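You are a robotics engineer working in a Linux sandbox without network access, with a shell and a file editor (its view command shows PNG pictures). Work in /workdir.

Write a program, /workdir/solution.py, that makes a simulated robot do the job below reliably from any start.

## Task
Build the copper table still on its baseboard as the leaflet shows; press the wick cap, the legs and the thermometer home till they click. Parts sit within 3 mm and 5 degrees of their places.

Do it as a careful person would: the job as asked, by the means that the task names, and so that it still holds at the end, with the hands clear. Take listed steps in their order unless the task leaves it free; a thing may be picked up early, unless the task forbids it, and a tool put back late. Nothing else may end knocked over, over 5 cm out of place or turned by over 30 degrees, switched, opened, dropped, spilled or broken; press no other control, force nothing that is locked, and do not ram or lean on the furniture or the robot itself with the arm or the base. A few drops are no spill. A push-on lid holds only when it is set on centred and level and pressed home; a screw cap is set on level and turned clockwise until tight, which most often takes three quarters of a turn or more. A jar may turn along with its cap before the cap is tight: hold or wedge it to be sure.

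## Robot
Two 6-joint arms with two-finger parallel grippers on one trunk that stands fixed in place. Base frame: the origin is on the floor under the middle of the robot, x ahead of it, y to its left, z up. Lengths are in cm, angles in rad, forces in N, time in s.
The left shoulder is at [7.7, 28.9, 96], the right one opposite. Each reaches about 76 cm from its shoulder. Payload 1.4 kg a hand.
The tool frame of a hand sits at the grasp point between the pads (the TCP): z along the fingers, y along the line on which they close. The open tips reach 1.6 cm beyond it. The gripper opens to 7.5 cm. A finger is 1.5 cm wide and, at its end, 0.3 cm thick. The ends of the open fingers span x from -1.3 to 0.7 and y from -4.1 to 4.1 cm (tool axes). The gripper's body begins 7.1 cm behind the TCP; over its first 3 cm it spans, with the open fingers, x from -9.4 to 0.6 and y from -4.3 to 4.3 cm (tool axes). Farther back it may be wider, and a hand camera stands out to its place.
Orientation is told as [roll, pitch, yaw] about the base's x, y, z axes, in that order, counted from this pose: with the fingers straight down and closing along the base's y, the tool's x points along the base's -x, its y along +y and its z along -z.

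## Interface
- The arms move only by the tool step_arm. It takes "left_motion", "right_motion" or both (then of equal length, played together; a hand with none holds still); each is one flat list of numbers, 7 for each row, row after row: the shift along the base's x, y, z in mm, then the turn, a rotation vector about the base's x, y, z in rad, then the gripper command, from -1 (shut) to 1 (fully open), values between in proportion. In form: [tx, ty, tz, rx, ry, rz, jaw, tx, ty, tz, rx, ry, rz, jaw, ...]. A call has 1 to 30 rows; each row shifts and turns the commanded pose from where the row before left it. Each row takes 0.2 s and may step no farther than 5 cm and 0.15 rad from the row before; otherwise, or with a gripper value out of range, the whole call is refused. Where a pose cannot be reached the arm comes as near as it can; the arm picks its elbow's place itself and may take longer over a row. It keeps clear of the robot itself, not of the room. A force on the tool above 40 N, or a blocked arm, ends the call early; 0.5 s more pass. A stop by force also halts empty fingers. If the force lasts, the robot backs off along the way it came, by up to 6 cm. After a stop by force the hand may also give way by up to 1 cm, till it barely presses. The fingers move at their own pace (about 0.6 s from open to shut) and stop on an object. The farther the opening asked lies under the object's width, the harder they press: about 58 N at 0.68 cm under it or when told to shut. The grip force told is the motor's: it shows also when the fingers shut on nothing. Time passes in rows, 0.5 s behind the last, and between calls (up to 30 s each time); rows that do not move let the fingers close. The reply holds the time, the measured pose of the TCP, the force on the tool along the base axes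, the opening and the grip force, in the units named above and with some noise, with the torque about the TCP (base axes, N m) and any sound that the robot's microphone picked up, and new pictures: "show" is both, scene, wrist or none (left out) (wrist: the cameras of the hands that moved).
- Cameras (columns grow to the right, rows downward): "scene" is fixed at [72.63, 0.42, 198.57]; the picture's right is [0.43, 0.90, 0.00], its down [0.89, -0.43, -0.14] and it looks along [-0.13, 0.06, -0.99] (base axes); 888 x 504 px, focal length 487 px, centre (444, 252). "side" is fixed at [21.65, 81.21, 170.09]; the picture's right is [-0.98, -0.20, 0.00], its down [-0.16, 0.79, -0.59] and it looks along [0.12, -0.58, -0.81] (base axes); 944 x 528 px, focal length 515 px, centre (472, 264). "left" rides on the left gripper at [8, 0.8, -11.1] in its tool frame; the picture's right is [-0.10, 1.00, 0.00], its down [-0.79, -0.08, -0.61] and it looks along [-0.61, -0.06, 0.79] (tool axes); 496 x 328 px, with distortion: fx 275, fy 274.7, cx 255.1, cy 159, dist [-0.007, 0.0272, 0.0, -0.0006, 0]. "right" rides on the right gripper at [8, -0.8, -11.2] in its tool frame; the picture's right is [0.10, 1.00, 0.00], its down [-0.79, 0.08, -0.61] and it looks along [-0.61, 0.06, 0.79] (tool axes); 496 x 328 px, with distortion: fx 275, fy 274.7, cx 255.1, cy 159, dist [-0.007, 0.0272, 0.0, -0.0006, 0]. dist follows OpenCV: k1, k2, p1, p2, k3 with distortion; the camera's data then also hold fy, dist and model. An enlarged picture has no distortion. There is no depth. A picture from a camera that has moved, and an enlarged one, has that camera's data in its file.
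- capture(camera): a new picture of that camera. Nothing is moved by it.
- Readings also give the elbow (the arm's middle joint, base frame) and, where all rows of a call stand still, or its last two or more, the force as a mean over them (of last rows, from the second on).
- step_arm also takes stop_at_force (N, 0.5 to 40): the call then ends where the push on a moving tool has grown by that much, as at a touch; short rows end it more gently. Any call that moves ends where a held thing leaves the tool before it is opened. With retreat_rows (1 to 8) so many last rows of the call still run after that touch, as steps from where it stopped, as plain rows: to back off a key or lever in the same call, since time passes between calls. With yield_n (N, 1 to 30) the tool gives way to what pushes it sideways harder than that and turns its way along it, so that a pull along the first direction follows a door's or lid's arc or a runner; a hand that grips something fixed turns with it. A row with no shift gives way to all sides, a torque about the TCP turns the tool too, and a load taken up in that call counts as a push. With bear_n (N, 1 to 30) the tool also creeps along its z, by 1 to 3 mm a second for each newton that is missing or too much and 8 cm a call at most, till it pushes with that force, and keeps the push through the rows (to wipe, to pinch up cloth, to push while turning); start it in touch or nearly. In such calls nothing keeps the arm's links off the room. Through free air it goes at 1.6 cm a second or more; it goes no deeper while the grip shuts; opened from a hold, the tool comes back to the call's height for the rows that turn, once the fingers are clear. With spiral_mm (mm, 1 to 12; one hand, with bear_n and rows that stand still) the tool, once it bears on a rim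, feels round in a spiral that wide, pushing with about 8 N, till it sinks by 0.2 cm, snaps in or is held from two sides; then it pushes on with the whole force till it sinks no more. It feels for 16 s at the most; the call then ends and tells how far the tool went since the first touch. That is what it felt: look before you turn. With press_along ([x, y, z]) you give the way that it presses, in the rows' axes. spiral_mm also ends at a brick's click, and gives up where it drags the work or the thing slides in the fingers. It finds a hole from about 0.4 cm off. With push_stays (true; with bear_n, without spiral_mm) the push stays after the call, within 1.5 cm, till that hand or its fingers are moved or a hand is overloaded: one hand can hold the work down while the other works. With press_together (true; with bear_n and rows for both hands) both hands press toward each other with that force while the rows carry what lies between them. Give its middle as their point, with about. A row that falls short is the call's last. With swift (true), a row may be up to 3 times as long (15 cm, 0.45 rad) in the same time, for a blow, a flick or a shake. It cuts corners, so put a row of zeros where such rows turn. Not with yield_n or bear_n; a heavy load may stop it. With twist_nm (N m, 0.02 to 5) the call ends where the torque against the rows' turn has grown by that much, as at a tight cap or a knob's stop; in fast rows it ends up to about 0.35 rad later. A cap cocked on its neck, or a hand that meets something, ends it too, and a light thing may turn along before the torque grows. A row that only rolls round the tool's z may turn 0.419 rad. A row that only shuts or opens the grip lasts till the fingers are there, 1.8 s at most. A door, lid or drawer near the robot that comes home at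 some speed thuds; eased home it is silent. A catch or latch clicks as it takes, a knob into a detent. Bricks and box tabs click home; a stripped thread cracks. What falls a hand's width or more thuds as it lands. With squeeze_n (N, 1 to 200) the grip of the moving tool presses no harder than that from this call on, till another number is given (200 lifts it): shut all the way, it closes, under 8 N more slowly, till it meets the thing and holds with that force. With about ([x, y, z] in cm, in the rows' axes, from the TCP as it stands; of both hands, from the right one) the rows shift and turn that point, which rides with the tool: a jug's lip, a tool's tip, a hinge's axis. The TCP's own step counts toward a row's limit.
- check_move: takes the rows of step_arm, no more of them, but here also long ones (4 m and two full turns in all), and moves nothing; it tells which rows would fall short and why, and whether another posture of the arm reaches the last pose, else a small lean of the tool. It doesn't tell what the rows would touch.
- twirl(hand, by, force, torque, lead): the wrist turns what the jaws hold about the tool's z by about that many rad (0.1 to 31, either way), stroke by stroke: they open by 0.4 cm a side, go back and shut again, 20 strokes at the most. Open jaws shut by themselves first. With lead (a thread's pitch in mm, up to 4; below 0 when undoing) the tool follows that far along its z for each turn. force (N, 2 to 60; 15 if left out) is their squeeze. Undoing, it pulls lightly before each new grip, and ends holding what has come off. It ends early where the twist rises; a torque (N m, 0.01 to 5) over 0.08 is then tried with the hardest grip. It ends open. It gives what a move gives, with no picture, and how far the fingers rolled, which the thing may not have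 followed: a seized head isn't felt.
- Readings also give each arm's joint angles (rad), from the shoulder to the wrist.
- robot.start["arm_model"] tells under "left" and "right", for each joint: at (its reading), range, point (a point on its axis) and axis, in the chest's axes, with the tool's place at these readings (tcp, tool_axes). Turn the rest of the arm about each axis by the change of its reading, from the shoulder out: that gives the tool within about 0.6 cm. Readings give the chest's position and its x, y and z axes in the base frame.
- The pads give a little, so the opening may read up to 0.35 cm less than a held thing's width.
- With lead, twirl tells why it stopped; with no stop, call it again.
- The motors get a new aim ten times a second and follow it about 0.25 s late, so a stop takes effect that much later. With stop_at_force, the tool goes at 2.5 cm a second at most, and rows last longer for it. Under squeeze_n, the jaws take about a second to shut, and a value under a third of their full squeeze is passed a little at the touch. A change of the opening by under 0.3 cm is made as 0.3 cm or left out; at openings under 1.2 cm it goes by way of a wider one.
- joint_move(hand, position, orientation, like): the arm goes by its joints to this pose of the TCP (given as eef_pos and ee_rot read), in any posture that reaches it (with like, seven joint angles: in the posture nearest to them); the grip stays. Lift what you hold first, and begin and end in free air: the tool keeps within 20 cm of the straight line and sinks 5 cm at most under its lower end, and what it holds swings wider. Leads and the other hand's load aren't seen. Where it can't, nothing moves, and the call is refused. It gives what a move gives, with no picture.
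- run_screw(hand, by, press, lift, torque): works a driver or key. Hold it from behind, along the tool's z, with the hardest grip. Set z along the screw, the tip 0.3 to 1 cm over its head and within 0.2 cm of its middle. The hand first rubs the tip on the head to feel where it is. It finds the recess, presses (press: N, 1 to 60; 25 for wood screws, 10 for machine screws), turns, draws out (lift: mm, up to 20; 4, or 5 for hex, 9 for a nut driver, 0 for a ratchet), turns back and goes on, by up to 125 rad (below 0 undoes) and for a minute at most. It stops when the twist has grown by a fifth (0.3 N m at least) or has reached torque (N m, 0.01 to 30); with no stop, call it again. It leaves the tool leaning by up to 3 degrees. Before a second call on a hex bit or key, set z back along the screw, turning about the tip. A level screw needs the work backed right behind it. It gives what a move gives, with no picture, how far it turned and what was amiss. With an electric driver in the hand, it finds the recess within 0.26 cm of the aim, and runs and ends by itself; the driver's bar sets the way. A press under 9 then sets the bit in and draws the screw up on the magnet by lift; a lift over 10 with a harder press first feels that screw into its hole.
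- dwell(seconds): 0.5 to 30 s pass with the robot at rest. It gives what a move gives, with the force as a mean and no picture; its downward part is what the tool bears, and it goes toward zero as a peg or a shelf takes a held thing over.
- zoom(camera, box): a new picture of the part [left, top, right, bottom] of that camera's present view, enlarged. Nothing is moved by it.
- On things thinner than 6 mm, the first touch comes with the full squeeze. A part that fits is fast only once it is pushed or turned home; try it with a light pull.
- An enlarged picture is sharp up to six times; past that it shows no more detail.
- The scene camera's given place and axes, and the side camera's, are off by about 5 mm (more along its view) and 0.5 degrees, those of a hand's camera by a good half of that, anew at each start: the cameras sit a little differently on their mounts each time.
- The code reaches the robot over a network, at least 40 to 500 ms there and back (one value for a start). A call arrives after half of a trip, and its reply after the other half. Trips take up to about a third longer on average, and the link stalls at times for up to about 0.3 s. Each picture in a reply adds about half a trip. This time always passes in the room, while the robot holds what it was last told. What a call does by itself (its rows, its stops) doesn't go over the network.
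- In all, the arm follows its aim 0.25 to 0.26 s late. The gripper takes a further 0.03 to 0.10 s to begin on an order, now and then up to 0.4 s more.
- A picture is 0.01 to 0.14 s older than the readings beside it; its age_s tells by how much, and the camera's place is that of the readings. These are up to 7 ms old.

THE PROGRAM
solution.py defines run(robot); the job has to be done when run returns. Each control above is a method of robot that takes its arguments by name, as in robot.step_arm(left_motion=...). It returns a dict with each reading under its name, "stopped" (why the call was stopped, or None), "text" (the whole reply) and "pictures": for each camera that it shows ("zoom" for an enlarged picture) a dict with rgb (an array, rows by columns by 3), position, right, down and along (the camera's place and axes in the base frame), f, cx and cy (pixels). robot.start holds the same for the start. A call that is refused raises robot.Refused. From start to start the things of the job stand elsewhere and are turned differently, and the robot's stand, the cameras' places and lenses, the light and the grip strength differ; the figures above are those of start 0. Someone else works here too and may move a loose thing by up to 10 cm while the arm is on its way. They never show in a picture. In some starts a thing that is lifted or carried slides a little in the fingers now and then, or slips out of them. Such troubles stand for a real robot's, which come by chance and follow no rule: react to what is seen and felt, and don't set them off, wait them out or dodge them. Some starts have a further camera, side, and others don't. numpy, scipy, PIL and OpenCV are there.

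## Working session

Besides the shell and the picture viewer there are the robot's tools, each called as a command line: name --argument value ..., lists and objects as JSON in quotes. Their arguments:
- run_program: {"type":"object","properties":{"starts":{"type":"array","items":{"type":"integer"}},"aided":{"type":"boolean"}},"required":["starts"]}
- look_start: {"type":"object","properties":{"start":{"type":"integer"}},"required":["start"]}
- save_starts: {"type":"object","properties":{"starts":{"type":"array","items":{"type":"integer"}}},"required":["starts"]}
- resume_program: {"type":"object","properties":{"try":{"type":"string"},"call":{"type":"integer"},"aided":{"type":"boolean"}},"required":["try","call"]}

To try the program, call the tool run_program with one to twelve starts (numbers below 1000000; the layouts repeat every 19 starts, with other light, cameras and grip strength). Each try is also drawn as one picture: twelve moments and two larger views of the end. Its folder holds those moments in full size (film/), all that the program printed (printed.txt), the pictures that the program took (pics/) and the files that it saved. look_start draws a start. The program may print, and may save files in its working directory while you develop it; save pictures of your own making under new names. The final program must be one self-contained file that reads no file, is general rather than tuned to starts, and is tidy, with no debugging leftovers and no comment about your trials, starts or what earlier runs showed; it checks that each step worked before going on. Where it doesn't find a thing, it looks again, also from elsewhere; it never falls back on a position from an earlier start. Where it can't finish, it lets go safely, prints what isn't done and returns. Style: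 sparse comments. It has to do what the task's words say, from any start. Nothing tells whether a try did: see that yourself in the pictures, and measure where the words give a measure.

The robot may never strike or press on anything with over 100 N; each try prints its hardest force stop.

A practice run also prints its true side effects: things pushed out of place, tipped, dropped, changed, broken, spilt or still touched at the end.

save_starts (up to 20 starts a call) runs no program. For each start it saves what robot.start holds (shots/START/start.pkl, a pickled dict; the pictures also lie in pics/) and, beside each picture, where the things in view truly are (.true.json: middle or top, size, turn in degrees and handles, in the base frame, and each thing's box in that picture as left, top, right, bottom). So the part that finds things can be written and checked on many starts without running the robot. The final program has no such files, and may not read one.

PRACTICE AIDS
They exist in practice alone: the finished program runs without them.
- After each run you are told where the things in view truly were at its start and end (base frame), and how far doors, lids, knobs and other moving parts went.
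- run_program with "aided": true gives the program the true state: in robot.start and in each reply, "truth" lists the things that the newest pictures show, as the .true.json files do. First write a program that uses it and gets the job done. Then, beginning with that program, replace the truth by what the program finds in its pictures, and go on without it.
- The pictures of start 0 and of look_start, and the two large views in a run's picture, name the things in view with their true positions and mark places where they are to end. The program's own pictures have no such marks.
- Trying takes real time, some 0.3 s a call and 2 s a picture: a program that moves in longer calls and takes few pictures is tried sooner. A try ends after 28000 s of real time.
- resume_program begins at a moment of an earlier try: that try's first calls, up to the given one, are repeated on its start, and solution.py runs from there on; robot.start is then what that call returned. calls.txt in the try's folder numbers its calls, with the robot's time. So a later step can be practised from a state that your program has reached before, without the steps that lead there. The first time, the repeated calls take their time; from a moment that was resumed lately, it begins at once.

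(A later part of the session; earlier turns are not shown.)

View /workdir/pics/all0.png

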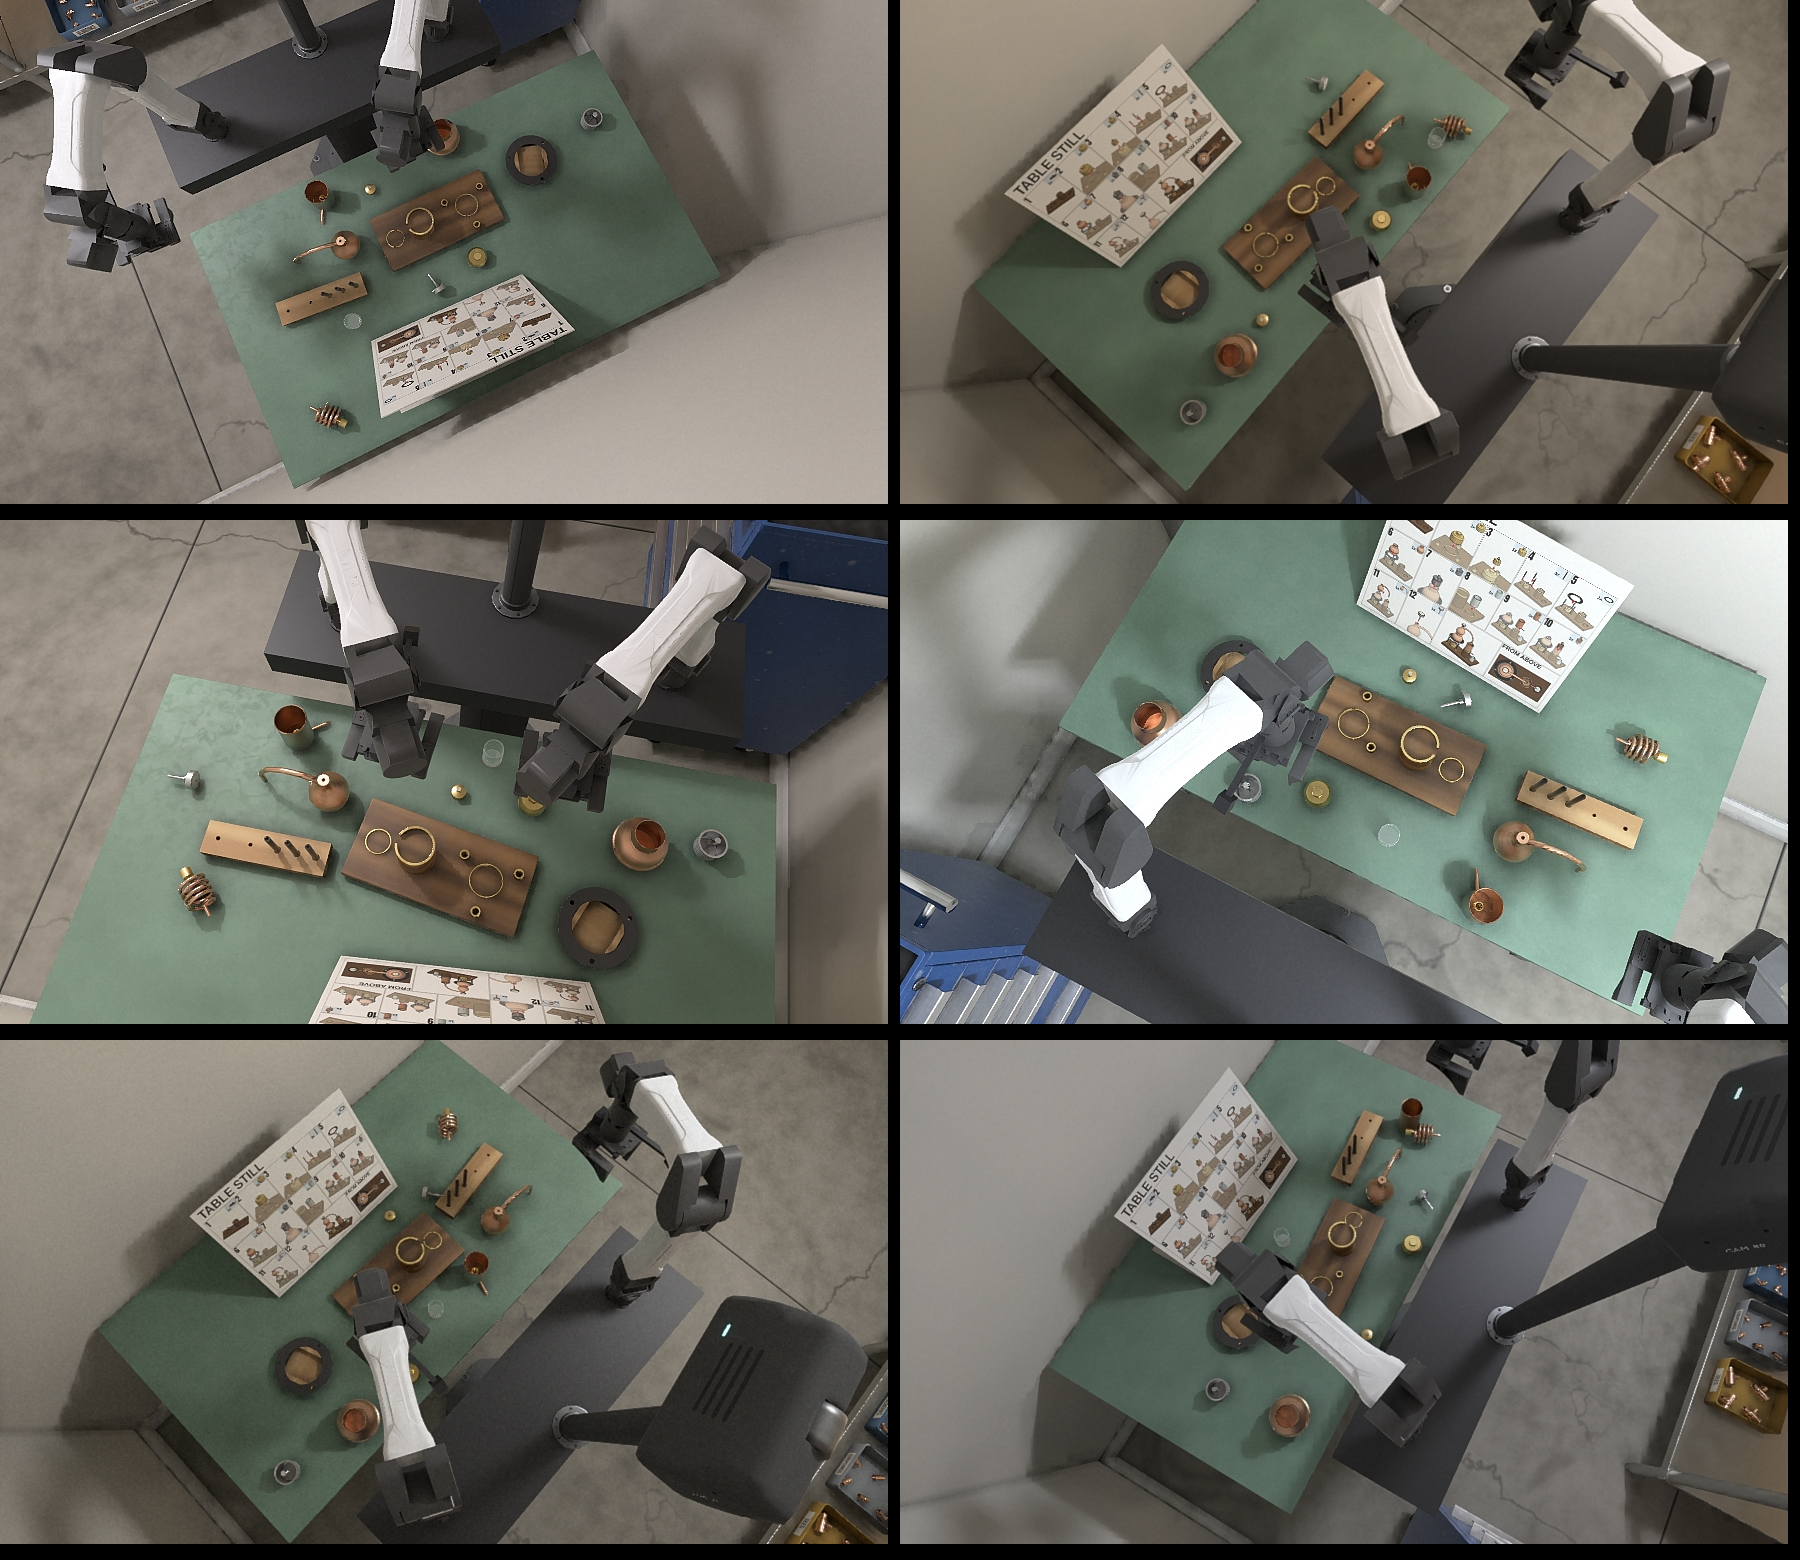

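View /workdir/pics/all6.png

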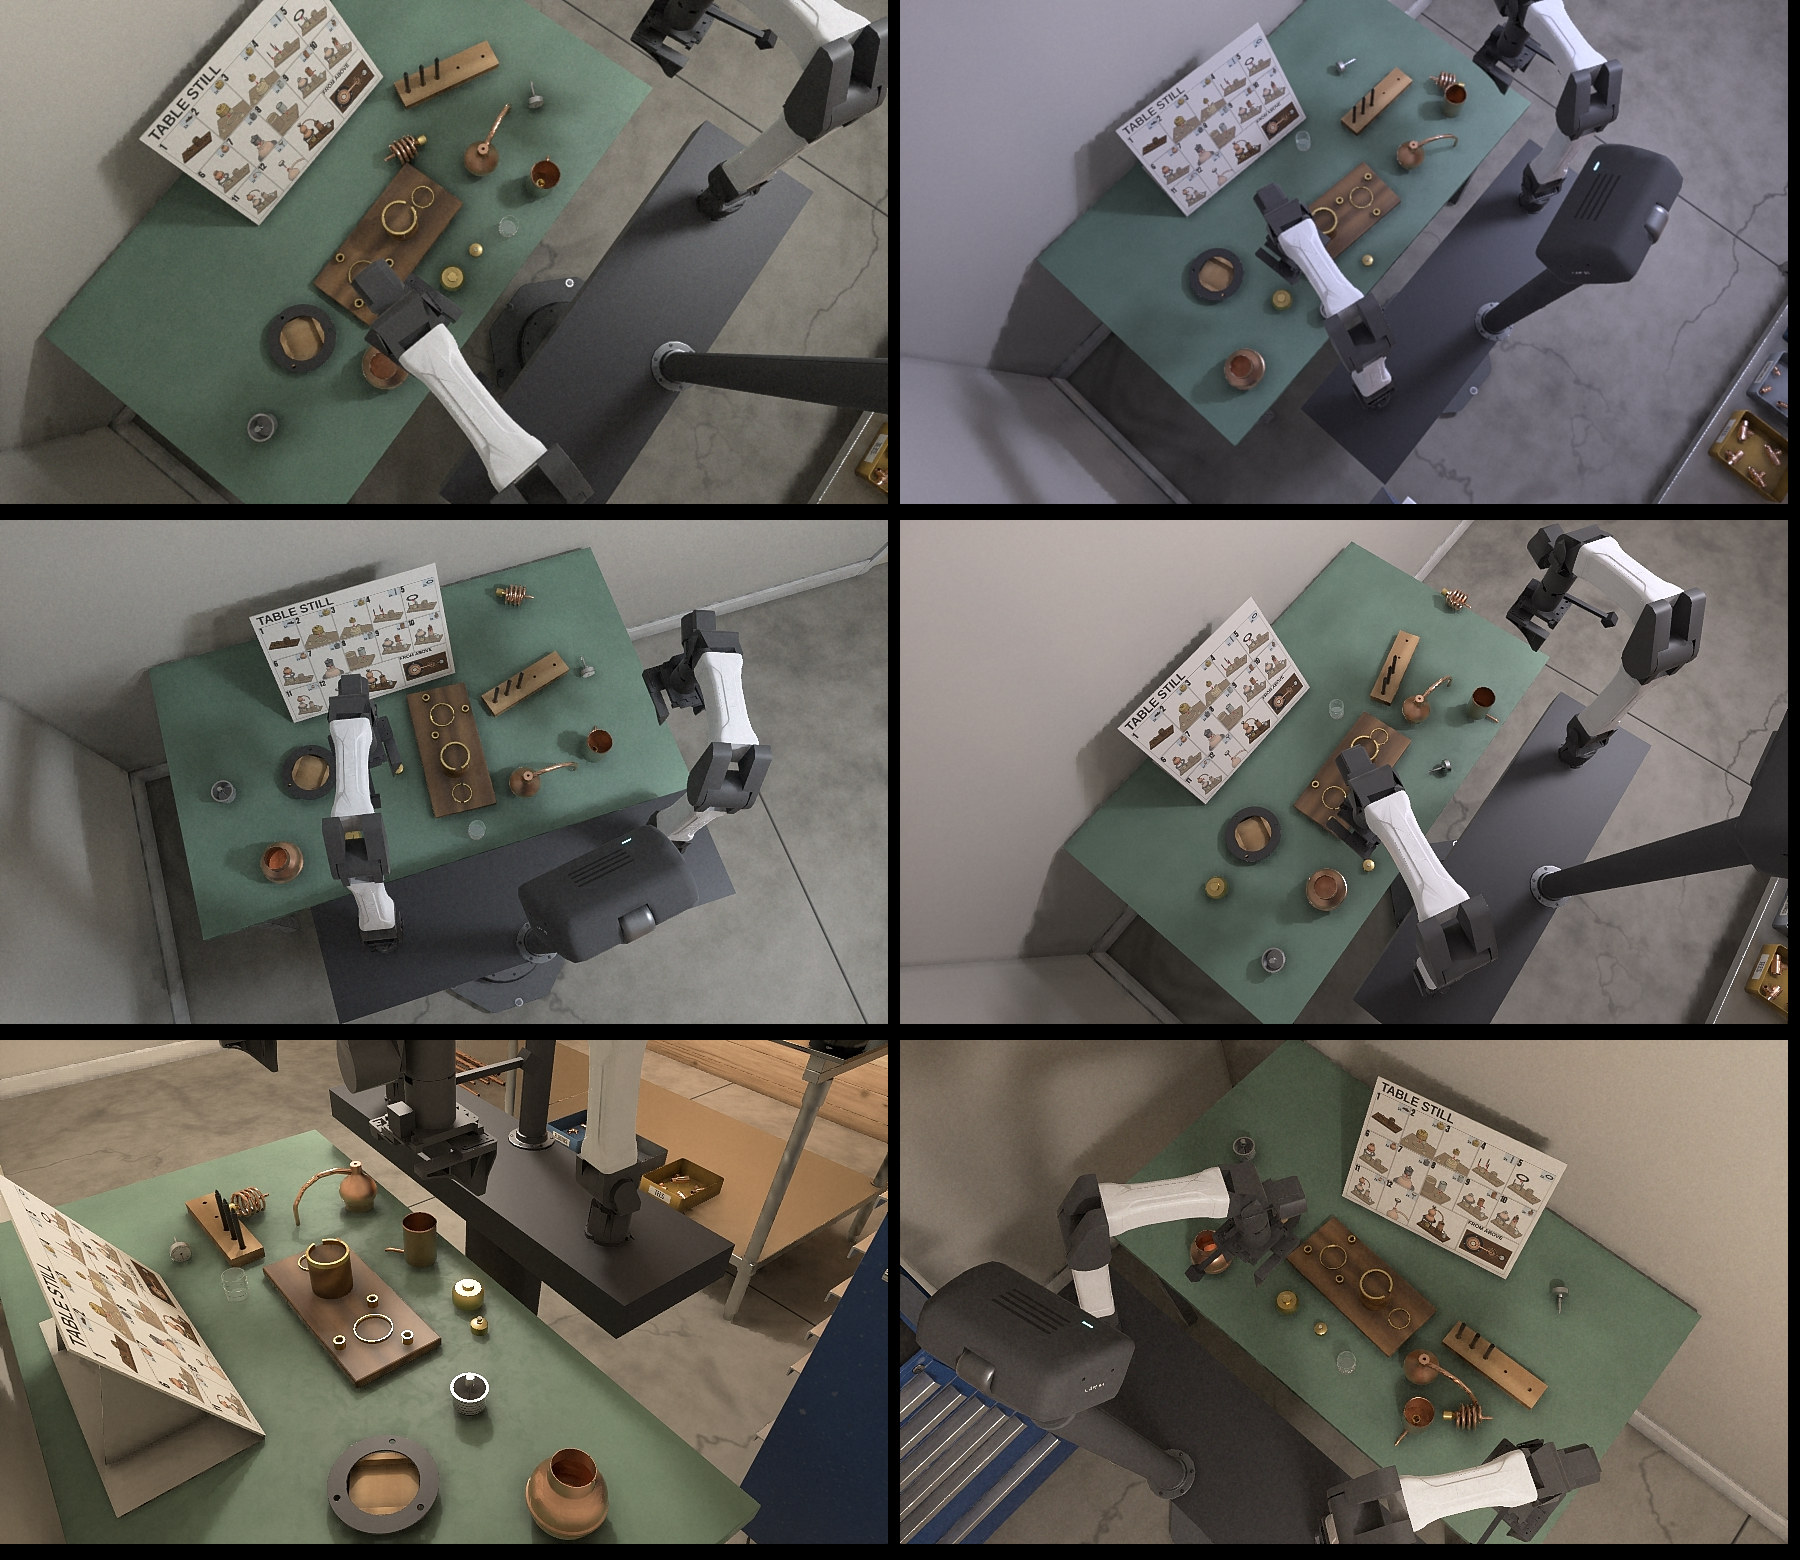

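View /workdir/pics/all12.png

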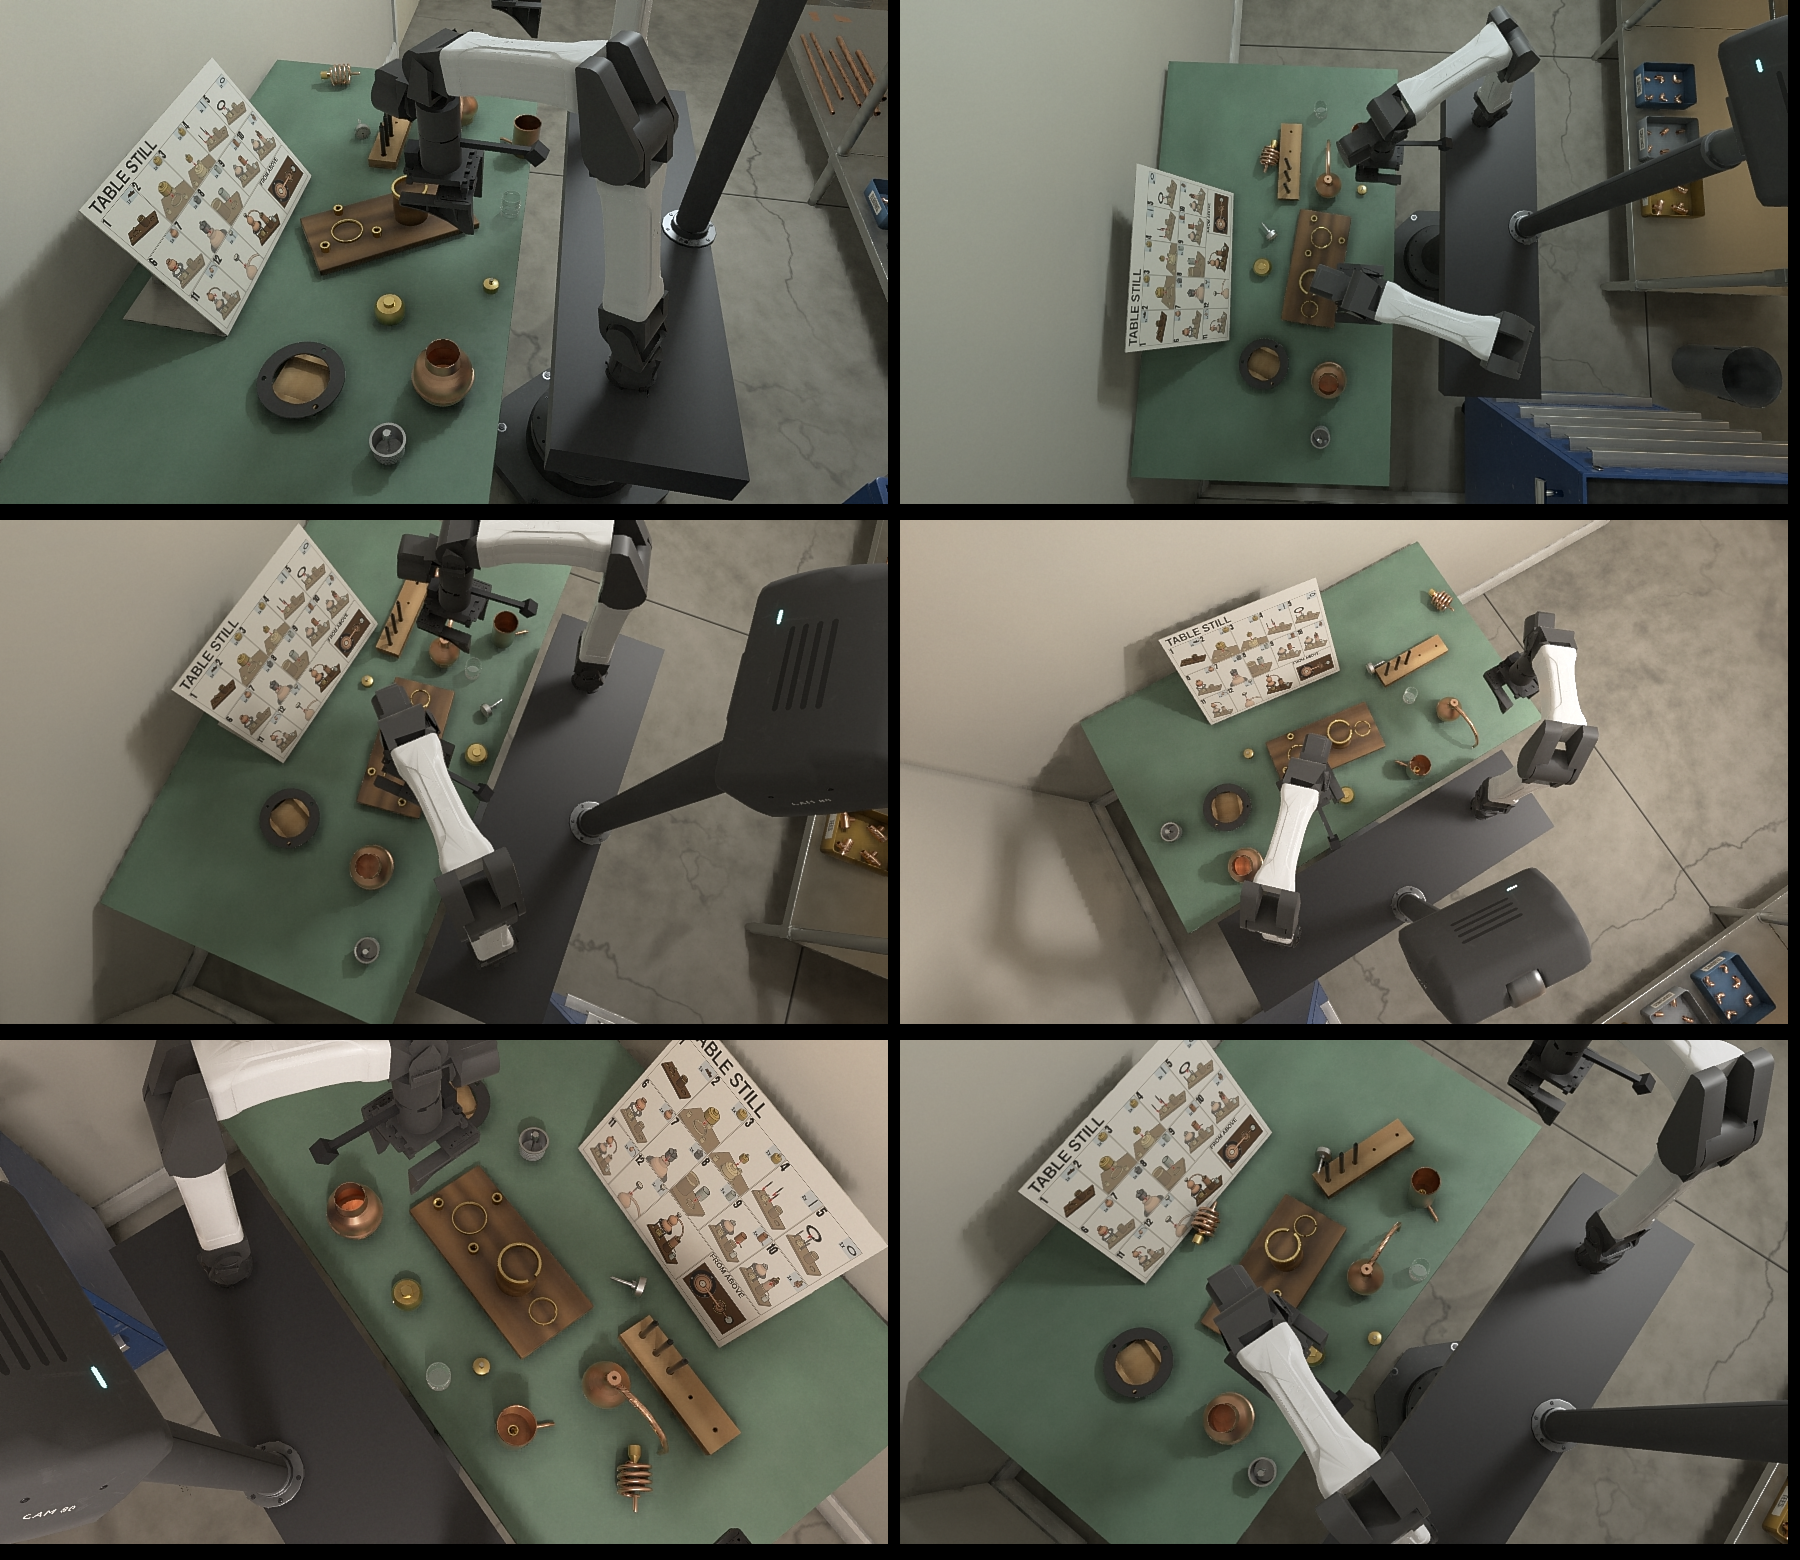

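```bash
cd /workdir; grep ===== starts.txt | sed 's/array//g' | cut -c1-260; for n in "baseboard" "copper coil" "thermometer" "onion" "leaflet"; do echo $n; grep "$n" starts.txt | sed 's/^ *[a-z ]*//' | awk '{printf "%s %s %s yaw %s tilt %s | ", $1,$2,$3,$7,$8}'; echo; done
```

```text
===== 0 ['scene', 'right', 'left', 'side'] [0.01, 0.0, 96.0] [31.72, 10.34, 96.96] [25.94, -46.81, 96.77] [('scene', (504, 888, 3), ([ 73.,   0., 199.]), 487.2), ('side', (528, 944, 3), ([ 22.,  81., 170.]), 514.6)]
===== 1 ['scene', 'right', 'left', 'side'] [-0.0, -0.02, 96.0] [29.42, 15.68, 102.69] [28.09, -43.67, 96.71] [('scene', (504, 888, 3), ([ 27.,  24., 189.]), 487.3), ('side', (528, 944, 3), ([ 70.,  76., 162.]), 534.3)]
===== 2 ['scene', 'right', 'left', 'side'] [-0.01, -0.0, 95.97] [31.43, 11.28, 96.99] [30.77, -12.58, 97.01] [('scene', (504, 888, 3), ([ 72.,   1., 187.]), 631.2), ('side', (528, 944, 3), ([ -7., -81., 149.]), 725.3)]
===== 3 ['scene', 'right', 'left', 'side'] [-0.0, 0.01, 95.99] [34.57, 19.06, 96.92] [27.8, -43.93, 96.61] [('scene', (504, 888, 3), ([ 20.,  -1., 192.]), 640.3), ('side', (528, 944, 3), ([ 73.,  84., 149.]), 725.3)]
===== 4 ['scene', 'right', 'left', 'side'] [-0.01, 0.02, 96.02] [29.94, 14.26, 96.88] [25.51, -47.32, 96.8] [('scene', (504, 888, 3), ([ 16.,  19., 194.]), 495.8), ('side', (528, 944, 3), ([ 17., -57., 177.]), 725.3)]
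===== 5 ['scene', 'right', 'left', 'side'] [0.01, 0.01, 96.0] [31.79, 23.59, 103.06] [28.36, -43.21, 100.79] [('scene', (504, 888, 3), ([ 19.,  32., 183.]), 437.2), ('side', (528, 944, 3), ([ 56.,  76., 145.]), 583.3)]
===== 6 ['scene', 'right', 'left', 'side'] [0.0, 0.01, 96.0] [32.54, 22.37, 96.92] [27.76, -44.18, 96.74] [('scene', (504, 888, 3), ([ 31.,  22., 190.]), 559.2), ('side', (528, 944, 3), ([ 79.,  75., 155.]), 592.4)]
===== 7 ['scene', 'right', 'left', 'side'] [-0.01, 0.01, 96.01] [33.96, 19.89, 97.03] [27.26, -44.78, 99.34] [('scene', (504, 888, 3), ([  7.,  40., 221.]), 587.6), ('side', (528, 944, 3), ([ 79., -53., 171.]), 451.1)]
===== 8 ['scene', 'right', 'left', 'side'] [-0.01, 0.0, 96.01] [35.96, 22.4, 97.02] [29.69, -40.97, 98.78] [('scene', (504, 888, 3), ([ -3.,  20., 226.]), 649.7), ('side', (528, 944, 3), ([-24., -82., 234.]), 725.3)]
===== 9 ['scene', 'right', 'left', 'side'] [-0.01, -0.0, 96.01] [29.62, 15.59, 96.98] [26.99, -45.62, 97.15] [('scene', (504, 888, 3), ([ 24.,  34., 191.]), 473.2), ('side', (528, 944, 3), ([ 82.,  63., 161.]), 666.1)]
===== 10 ['scene', 'right', 'left', 'side'] [-0.01, -0.01, 96.0] [30.52, 25.04, 102.88] [30.24, -39.64, 96.91] [('scene', (504, 888, 3), ([ 74.,  82., 145.]), 641.7), ('side', (528, 944, 3), ([-17.,  76., 145.]), 691.5)]
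===== 11 ['scene', 'right', 'left', 'side'] [0.0, 0.01, 96.02] [30.77, 13.36, 96.94] [25.86, -47.03, 96.7] [('scene', (504, 888, 3), ([  3., -35., 215.]), 692.4), ('side', (528, 944, 3), ([ 69., -57., 168.]), 472.4)]
===== 12 ['scene', 'right', 'left', 'side'] [-0.01, -0.01, 96.0] [30.81, 12.93, 97.08] [25.6, -47.15, 96.82] [('scene', (504, 888, 3), ([ 24.,  80., 160.]), 615.8), ('side', (528, 944, 3), ([ 56., -96., 152.]), 589.7)]
===== 13 ['scene', 'right', 'left', 'side'] [0.02, 0.0, 95.99] [34.64, 18.82, 97.06] [31.26, -11.41, 97.06] [('scene', (504, 888, 3), ([ 42.,  21., 189.]), 401.9), ('side', (528, 944, 3), ([ 14., -63., 147.]), 686.5)]
===== 14 ['scene', 'right', 'left', 'side'] [-0.02, 0.0, 96.0] [26.64, 5.76, 97.04] [31.3, -23.93, 99.43] [('scene', (504, 888, 3), ([ 19.,  23., 185.]), 483.3), ('side', (528, 944, 3), ([ 73.,  69., 145.]), 683.9)]
===== 15 ['scene', 'right', 'left', 'side'] [-0.01, -0.01, 96.01] [26.49, 7.07, 97.0] [24.1, -48.62, 96.74] [('scene', (504, 888, 3), ([ 15.,   9., 202.]), 443.0), ('side', (528, 944, 3), ([ 51.,  67., 176.]), 551.9)]
===== 16 ['scene', 'right', 'left', 'side'] [0.01, 0.01, 96.0] [32.78, 22.2, 100.28] [28.07, -44.26, 96.8] [('scene', (504, 888, 3), ([ 13., -19., 184.]), 686.9), ('side', (528, 944, 3), ([ 27.,  78., 148.]), 616.1)]
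===== 17 ['scene', 'right', 'left', 'side'] [0.01, -0.01, 96.0] [34.88, 18.39, 97.02] [27.16, -45.15, 96.72] [('scene', (504, 888, 3), ([ 25.,  21., 184.]), 550.0), ('side', (528, 944, 3), ([ 81., -48., 165.]), 613.0)]
===== 18 ['scene', 'right', 'left', 'side'] [0.02, -0.0, 96.0] [29.42, 15.72, 96.91] [26.17, -46.05, 100.32] [('scene', (504, 888, 3), ([  7.,  22., 217.]), 692.4), ('side', (528, 944, 3), ([ 11.,  73., 150.]), 604.8)]
baseboard
[48.0, 10.0, 78.4] yaw -90.0 tilt 0 | [55.6, 9.1, 78.4] yaw -93.0 tilt 0 | [46.1, -4.2, 78.4] yaw -99.0 tilt 0 | [53.0, 5.0, 78.4] yaw -90.0 tilt 0 | [49.0, -1.0, 78.4] yaw -92.0 tilt 0 | [38.7, 1.9, 78.4] yaw -86.0 tilt 0 | [52.9, 12.3, 78.4] yaw -89.0 tilt 0 | [41.4, 1.8, 78.4] yaw 83.0 tilt 0 | [44.4, 3.4, 78.4] yaw 176.0 tilt 0 | [46.7, 1.6, 78.4] yaw -88.0 tilt 0 | [42.0, 9.9, 78.4] yaw -89.0 tilt 0 | [50.1, 0.9, 78.4] yaw -95.0 tilt 0 | [48.8, -3.3, 78.4] yaw -147.0 tilt 0 | [50.0, 11.6, 78.4] yaw 83.0 tilt 0 | [38.8, -3.7, 78.4] yaw -83.0 tilt 0 | [44.3, -4.2, 78.4] yaw -98.0 tilt 0 | [43.0, 10.0, 78.4] yaw -90.0 tilt 0 | [53.8, 6.6, 78.4] yaw -84.0 tilt 0 | [48.0, 0.0, 78.4] yaw -90.0 tilt 0 | 
copper coil
[80.7, -34.8, 76.6] yaw 130.0 tilt 92 | [41.1, -35.0, 76.6] yaw -69.0 tilt 90 | [59.4, -44.2, 76.6] yaw 139.0 tilt 92 | [72.2, -36.8, 76.6] yaw 3.0 tilt 92 | [68.4, -39.7, 76.6] yaw -134.0 tilt 95 | [34.9, -41.8, 76.6] yaw 111.0 tilt 91 | [62.2, -5.4, 76.6] yaw -14.0 tilt 92 | [44.4, -48.0, 76.6] yaw 115.0 tilt 95 | [78.7, -25.0, 76.6] yaw 152.0 tilt 92 | [54.2, -58.7, 76.6] yaw 88.0 tilt 92 | [44.3, -25.0, 76.7] yaw -75.0 tilt 83 | [41.5, -34.6, 76.6] yaw -143.0 tilt 94 | [72.6, -51.4, 76.6] yaw 104.0 tilt 92 | [65.0, -20.0, 76.6] yaw -14.0 tilt 90 | [47.4, -46.8, 76.7] yaw -74.0 tilt 82 | [65.0, -58.5, 76.6] yaw 105.0 tilt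 92 | [37.9, -30.6, 76.6] yaw -41.0 tilt 95 | [71.6, 6.5, 76.6] yaw -165.0 tilt 90 | [66.7, -6.7, 76.6] yaw -174.0 tilt 88 | 
thermometer
[62.5, 2.4, 75.8] yaw -168.0 tilt 90 | [75.4, -22.3, 75.8] yaw 21.0 tilt 90 | [39.7, -54.5, 75.8] yaw -89.0 tilt 90 | [65.4, -2.0, 75.8] yaw 131.0 tilt 90 | [57.1, -22.2, 76.2] yaw 30.0 tilt 98 | [25.0, -24.3, 75.8] yaw 153.0 tilt 90 | [48.0, -32.4, 75.8] yaw -43.0 tilt 90 | [69.3, -34.9, 75.8] yaw -106.0 tilt 90 | [55.1, -35.4, 75.8] yaw 0.0 tilt 90 | [29.8, -12.2, 75.8] yaw 55.0 tilt 90 | [59.6, -20.3, 75.8] yaw -96.0 tilt 90 | [74.8, -34.7, 75.8] yaw -147.0 tilt 90 | [62.3, -32.2, 75.8] yaw -65.0 tilt 90 | [64.7, 1.3, 75.8] yaw -50.0 tilt 90 | [23.4, -20.4, 75.8] yaw -123.0 tilt 90 | [57.6, -30.0, 75.8] yaw -92.0 tilt 90 | [57.3, -5.9, 75.8] yaw 125.0 tilt 90 | [61.0, -18.4, 76.2] yaw -65.0 tilt 99 | [63.0, 3.4, 75.8] yaw 45.0 tilt 90 | 
onion
[43.6, -18.8, 78.9] yaw -97.0 tilt 0 | [51.8, -20.2, 78.9] yaw -92.0 tilt 0 | [37.0, -31.6, 78.9] yaw -93.0 tilt 0 | [45.9, -27.2, 78.9] yaw -86.0 tilt 0 | [40.0, -32.3, 78.9] yaw -93.0 tilt 0 | [37.3, -25.3, 78.9] yaw -88.0 tilt 0 | [48.8, -18.1, 78.9] yaw -81.0 tilt 0 | [35.4, -28.3, 78.9] yaw -121.0 tilt 0 | [30.4, -15.5, 78.9] yaw -89.0 tilt 0 | [42.7, -26.9, 78.9] yaw -101.0 tilt 0 | [30.3, -15.8, 78.9] yaw -3.0 tilt 0 | [43.8, -26.1, 78.9] yaw -85.0 tilt 0 | [39.9, -36.8, 78.9] yaw 95.0 tilt 0 | [47.7, -16.8, 78.9] yaw -88.0 tilt 0 | [39.6, -33.4, 78.9] yaw -86.0 tilt 0 | [29.4, -41.0, 78.9] yaw -176.0 tilt 0 | [43.6, -22.0, 78.9] yaw -86.0 tilt 0 | [38.8, -8.5, 78.9] yaw -86.0 tilt 0 | [36.7, -30.6, 78.9] yaw -74.0 tilt 0 | 
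leaflet
[72.5, 17.3, 87.3] yaw -89.0 tilt 0 | 
```

```bash
cd /workdir; cat > solution.py <<'EOF'
import numpy as np, pickle
def run(robot):
    for y in range(0,4):
        for x in range(3):
            b=[570+x*100,y*70,570+x*100+114,y*70+80]
            if b[2]>888: b[0]-=b[2]-888; b[2]=888
            r = robot.zoom(camera='scene', box=b)
            print(r['text'], r['pictures']['zoom']['rgb'].shape, {k:v for k,v in r['pictures']['zoom'].items() if k!='rgb'})
    for b in [[400,120,600,320],[430,170,570,320],[480,300,700,460],[580,380,700,480],[590,220,690,290],[300,130,400,220],[500,70,570,130],[370,230,520,360]]:
        r = robot.zoom(camera='scene', box=b)
        print(r['text'], r['pictures']['zoom']['rgb'].shape, {k:v for k,v in r['pictures']['zoom'].items() if k!='rgb'})
EOF
```

```text
(no output)
```

run_program --starts '[16]' --aided true

```text
start 16: the program ran to its end; ended at 10 s after 20 calls; force stops 0; side effects: none; picture: runs/003_start16/film.png
truly, at the start (base frame, cm): still baseboard middle [43.0, 10.0, 78.4], turned -90.0 degrees; spirit burner middle [26.7, 13.7, 75.8], turned -103.0 degrees; stand ring middle [54.0, 38.8, 75.9], turned -86.0 degrees; copper boiler middle [27.6, 30.7, 78.4], turned -80.0 degrees; herb sieve middle [60.4, 23.4, 76.8], turned -95.0 degrees; onion head middle [43.6, -22.0, 78.9], turned -86.0 degrees; receiving glass middle [22.9, -0.7, 76.3], turned 128.0 degrees; copper cooler middle [29.3, -15.0, 77.9], turned -26.0 degrees; copper coil middle [37.9, -30.6, 76.6], turned -41.0 degrees; wick cap middle [29.6, -3.2, 75.3], turned -180.0 degrees; stand leg middle [53.5, -14.3, 79.6], turned -92.0 degrees; stand leg middle [53.4, -17.7, 79.6], turned -92.0 degrees;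 stand leg middle [53.2, -21.2, 79.6], turned -92.0 degrees; dial thermometer middle [57.3, -5.9, 75.8], turned 125.0 degrees; ring rest middle [54.0, 38.8, 74.9], turned -106.0 degrees; drilled parts block middle [53.2, -23.5, 75.1], turned -92.0 degrees
truly, at the end (base frame, cm): still baseboard middle [43.0, 10.0, 78.4], turned -90.0 degrees; spirit burner middle [26.7, 13.7, 75.8], turned -103.0 degrees; stand ring middle [54.0, 38.8, 75.9], turned -86.0 degrees; copper boiler middle [27.6, 30.7, 78.4], turned -80.0 degrees; herb sieve middle [60.4, 23.4, 76.8], turned -95.0 degrees; onion head middle [43.6, -22.0, 78.9], turned -86.0 degrees; receiving glass middle [22.9, -0.7, 76.3], turned 128.0 degrees; copper cooler middle [29.3, -15.0, 77.9], turned -26.0 degrees; copper coil middle [37.9, -30.6, 76.6], turned -41.0 degrees; wick cap middle [29.6, -3.2, 75.3], turned -180.0 degrees; stand leg middle [53.5, -14.3, 79.6], turned -92.0 degrees; stand leg middle [53.4, -17.7, 79.6], turned -92.0 degrees; stand leg middle [53.2, -21.2, 79.6], turned -92.0 degrees; dial thermometer middle [57.3, -5.9, 75.8], turned 125.0 degrees; ring rest middle [54.0, 38.8, 74.9], turned -106.0 degrees; drilled parts block middle [53.2, -23.5, 75.1], turned -92.0 degrees
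ay([-0.5557, -0.7762, -0.2979]), 'along': array([ 0.1734,  0.2422, -0.9546]), 'f': 4327.7, 'cx': -1909.2, 'cy': 264.6, 'age_s': 0.072}
2.52 times; it has an f, cx and cy of its own (504, 888, 3) {'position': array([ 12.7 , -18.66, 184.07]), 'right': array([ 0.8131, -0.5821,  0.    ]), 'down': array([-0.5557, -0.7762, -0.2979]), 'along': array([ 0.1734,  0.2422, -0.9546]), 'f': 1731.1, 'cx': 302.9, 'cy': 332.6, 'age_s': 0.125}
3.36 times; it has an f, cx and cy of its own (504, 888, 3) {'position': array([ 12.7 , -18.66, 184.07]), 'right': array([ 0.8131, -0.5821,  0.    ]), 'down': array([-0.5557, -0.7762, -0.2979]), 'along': array([ 0.1734,  0.2422, -0.9546]), 'f': 2308.1, 'cx': 255.8, 'cy': 275.5, 'age_s': 0.102}
3.15 times; it has an f, cx and cy of its own (504, 888, 3) {'position': array([ 12.7 , -18.66, 184.07]), 'right': array([ 0.8131, -0.5821,  0.    ]), 'down': array([-0.5557, -0.7762, -0.2979]), 'along': array([ 0.1734,  0.2422, -0.9546]), 'f': 2163.9, 'cx': -15.9, 'cy': -151.2, 'age_s': 0.119}
5.04 times; it has an f, cx and cy of its own (504, 888, 3) {'position': array([ 12.7 , -18.66, 184.07]), 'right': array([ 0.8131, -0.5821,  0.    ]), 'down': array([-0.5557, -0.7762, -0.2979]), 'along': array([ 0.1734,  0.2422, -0.9546]), 'f': 3462.2, 'cx': -543.8, 'cy': -645.1, 'age_s': 0.075}
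7.20 times; it has an f, cx and cy of its own (504, 888, 3) {'position': array([ 12.7 , -18.66, 184.07]), 'right': array([ 0.8131, -0.5821,  0.    ]), 'down': array([-0.5557, -0.7762, -0.2979]), 'along': array([ 0.1734,  0.2422, -0.9546]), 'f': 4945.9, 'cx': -967.2, 'cy': 230.4, 'age_s': 0.092}
5.60 times; it has an f, cx and cy of its own (504, 888, 3) {'position': array([ 12.7 , -18.66, 184.07]), 'right': array([ 0.8131, -0.5821,  0.    ]), 'down': array([-0.5557, -0.7762, -0.2979]), 'along': array([ 0.1734,  0.2422, -0.9546]), 'f': 3846.8, 'cx': 970.4, 'cy': 683.2, 'age_s': 0.069}
8.40 times; it has an f, cx and cy of its own (504, 888, 3) {'position': array([ 12.7 , -18.66, 184.07]), 'right': array([ 0.8131, -0.5821,  0.    ]), 'down': array([-0.5557, -0.7762, -0.2979]), 'along': array([ 0.1734,  0.2422, -0.9546]), 'f': 5770.3, 'cx': -320.4, 'cy': 1528.8, 'age_s': 0.082}
3.88 times; it has an f, cx and cy of its own (504, 888, 3) {'position': array([ 12.7 , -18.66, 184.07]), 'right': array([ 0.8131, -0.5821,  0.    ]), 'down': array([-0.5557, -0.7762, -0.2979]), 'along': array([ 0.1734,  0.2422, -0.9546]), 'f': 2663.2, 'cx': 440.1, 'cy': 85.3, 'age_s': 0.069}
```

```bash
cd /workdir; cat > rect.py <<'EOF'
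import json,numpy as np,cv2,glob
d='runs/003_start16/pics/'
S=6
can=np.zeros((504*S,888*S,3),np.uint8)
c0=json.load(open(d+'000_scene.json'))
for i in range(1,13):
    c=json.load(open(d+f'{i:03d}_zoom.json')); im=cv2.imread(d+f'{i:03d}_zoom.png')
    k=S*c0['f']/c['f']
    M=np.array([[k,0,S*c0['cx']-k*c['cx']],[0,k,S*c0['cy']-k*c['cy']]])
    w=cv2.warpAffine(im,M,can.shape[1::-1],flags=cv2.INTER_CUBIC); m=cv2.warpAffine(np.ones(im.shape[:2],np.uint8),M,can.shape[1::-1],flags=0)
    m=cv2.erode(m,np.ones((5,5)))
    can[m>0]=w[m>0]
src=np.float32([[680,-19],[888,206],[720,308],[578,110]])*S
H=cv2.getPerspectiveTransform(src,np.float32([[0,0],[1800,0],[1800,1300],[0,1300]]))
cv2.imwrite('pics/leaflet.png',cv2.warpPerspective(can,H,(1800,1300),flags=cv2.INTER_CUBIC))
ims=[cv2.imread(d+f'{i:03d}_zoom.png') for i in range(14,20)]
cv2.imwrite('pics/parts.png',np.vstack([np.hstack(ims[i:i+2]) for i in (0,2,4)]))
EOF
python3 rect.py
```

```text
Traceback (most recent call last):
  File "/workdir/rect.py", line 7, in <module>
    c=json.load(open(d+f'{i:03d}_zoom.json')); im=cv2.imread(d+f'{i:03d}_zoom.png')
                ~~~~^^^^^^^^^^^^^^^^^^^^^^^^
FileNotFoundError: [Errno 2] No such file or directory: 'runs/003_start16/pics/012_zoom.json'
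```

View /workdir/pics/leaflet.png

```text
The path /workdir/pics/leaflet.png does not exist. Please provide a valid path.
```

View /workdir/pics/parts.png

```text
The path /workdir/pics/parts.png does not exist. Please provide a valid path.
```

```bash
cd /workdir; ls runs/003_start16/pics | tr '\n' ' '; cat runs/003_start16/calls.txt | tr '\n' ';'; cut -c1-40 runs/003_start16/printed.txt
```

```text
000_left.json 000_left.png 000_right.json 000_right.png 000_scene.json 000_scene.png 000_side.json 000_side.png 001_zoom.json 001_zoom.png 002_zoom.json 002_zoom.png 003_zoom.json 003_zoom.png 004_zoom.json 004_zoom.png 005_zoom.json 005_zoom.png 006_zoom.json 006_zoom.png 007_zoom.json 007_zoom.png 008_zoom.json 008_zoom.png 009_zoom.json 009_zoom.png 010_zoom.json 010_zoom.png 011_zoom.json 011_zoom.png 013_zoom.json 013_zoom.png 014_zoom.json 014_zoom.png 015_zoom.json 015_zoom.png 016_zoom.json 016_zoom.png 017_zoom.json 017_zoom.png 018_zoom.json 018_zoom.png 019_zoom.json 019_zoom.png 020_zoom.json 020_zoom.png 021_zoom.json 021_zoom.png 1 0.2 s zoom;2 0.7 s zoom;3 1.2 s zoom;4 1.8 s zoom;5 2.2 s zoom;6 2.7 s zoom;7 3.2 s zoom;8 3.7 s zoom;9 4.2 s zoom;10 4.7 s zoom;11 5.2 s zoom;12 5.7 s zoom;13 6.3 s zoom;14 6.8 s zoom;15 7.3 s zoom;16 7.8 s zoom;17 8.4 s zoom;18 8.9 s zoom;19 9.3 s zoom;20 9.9 s zoom;6.30 times; it has an f, cx and cy of it
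6.30 times; it has an f, cx and cy of it
6.30 times; it has an f, cx and cy of it
6.30 times; it has an f, cx and cy of it
6.30 times; it has an f, cx and cy of it
6.30 times; it has an f, cx and cy of it
6.30 times; it has an f, cx and cy of it
6.30 times; it has an f, cx and cy of it
6.30 times; it has an f, cx and cy of it
6.30 times; it has an f, cx and cy of it
6.30 times; it has an f, cx and cy of it
6.30 times; it has an f, cx and cy of it
2.52 times; it has an f, cx and cy of it
3.36 times; it has an f, cx and cy of it
3.15 times; it has an f, cx and cy of it
5.04 times; it has an f, cx and cy of it
7.20 times; it has an f, cx and cy of it
5.60 times; it has an f, cx and cy of it
8.40 times; it has an f, cx and cy of it
3.88 times; it has an f, cx and cy of it
```

```bash
cd /workdir; sed -i 's/range(1,13)/list(range(1,12))+[13]/; s/range(14,20)/range(15,21)/' rect.py; python3 rect.py
```

```text
(no output)
```

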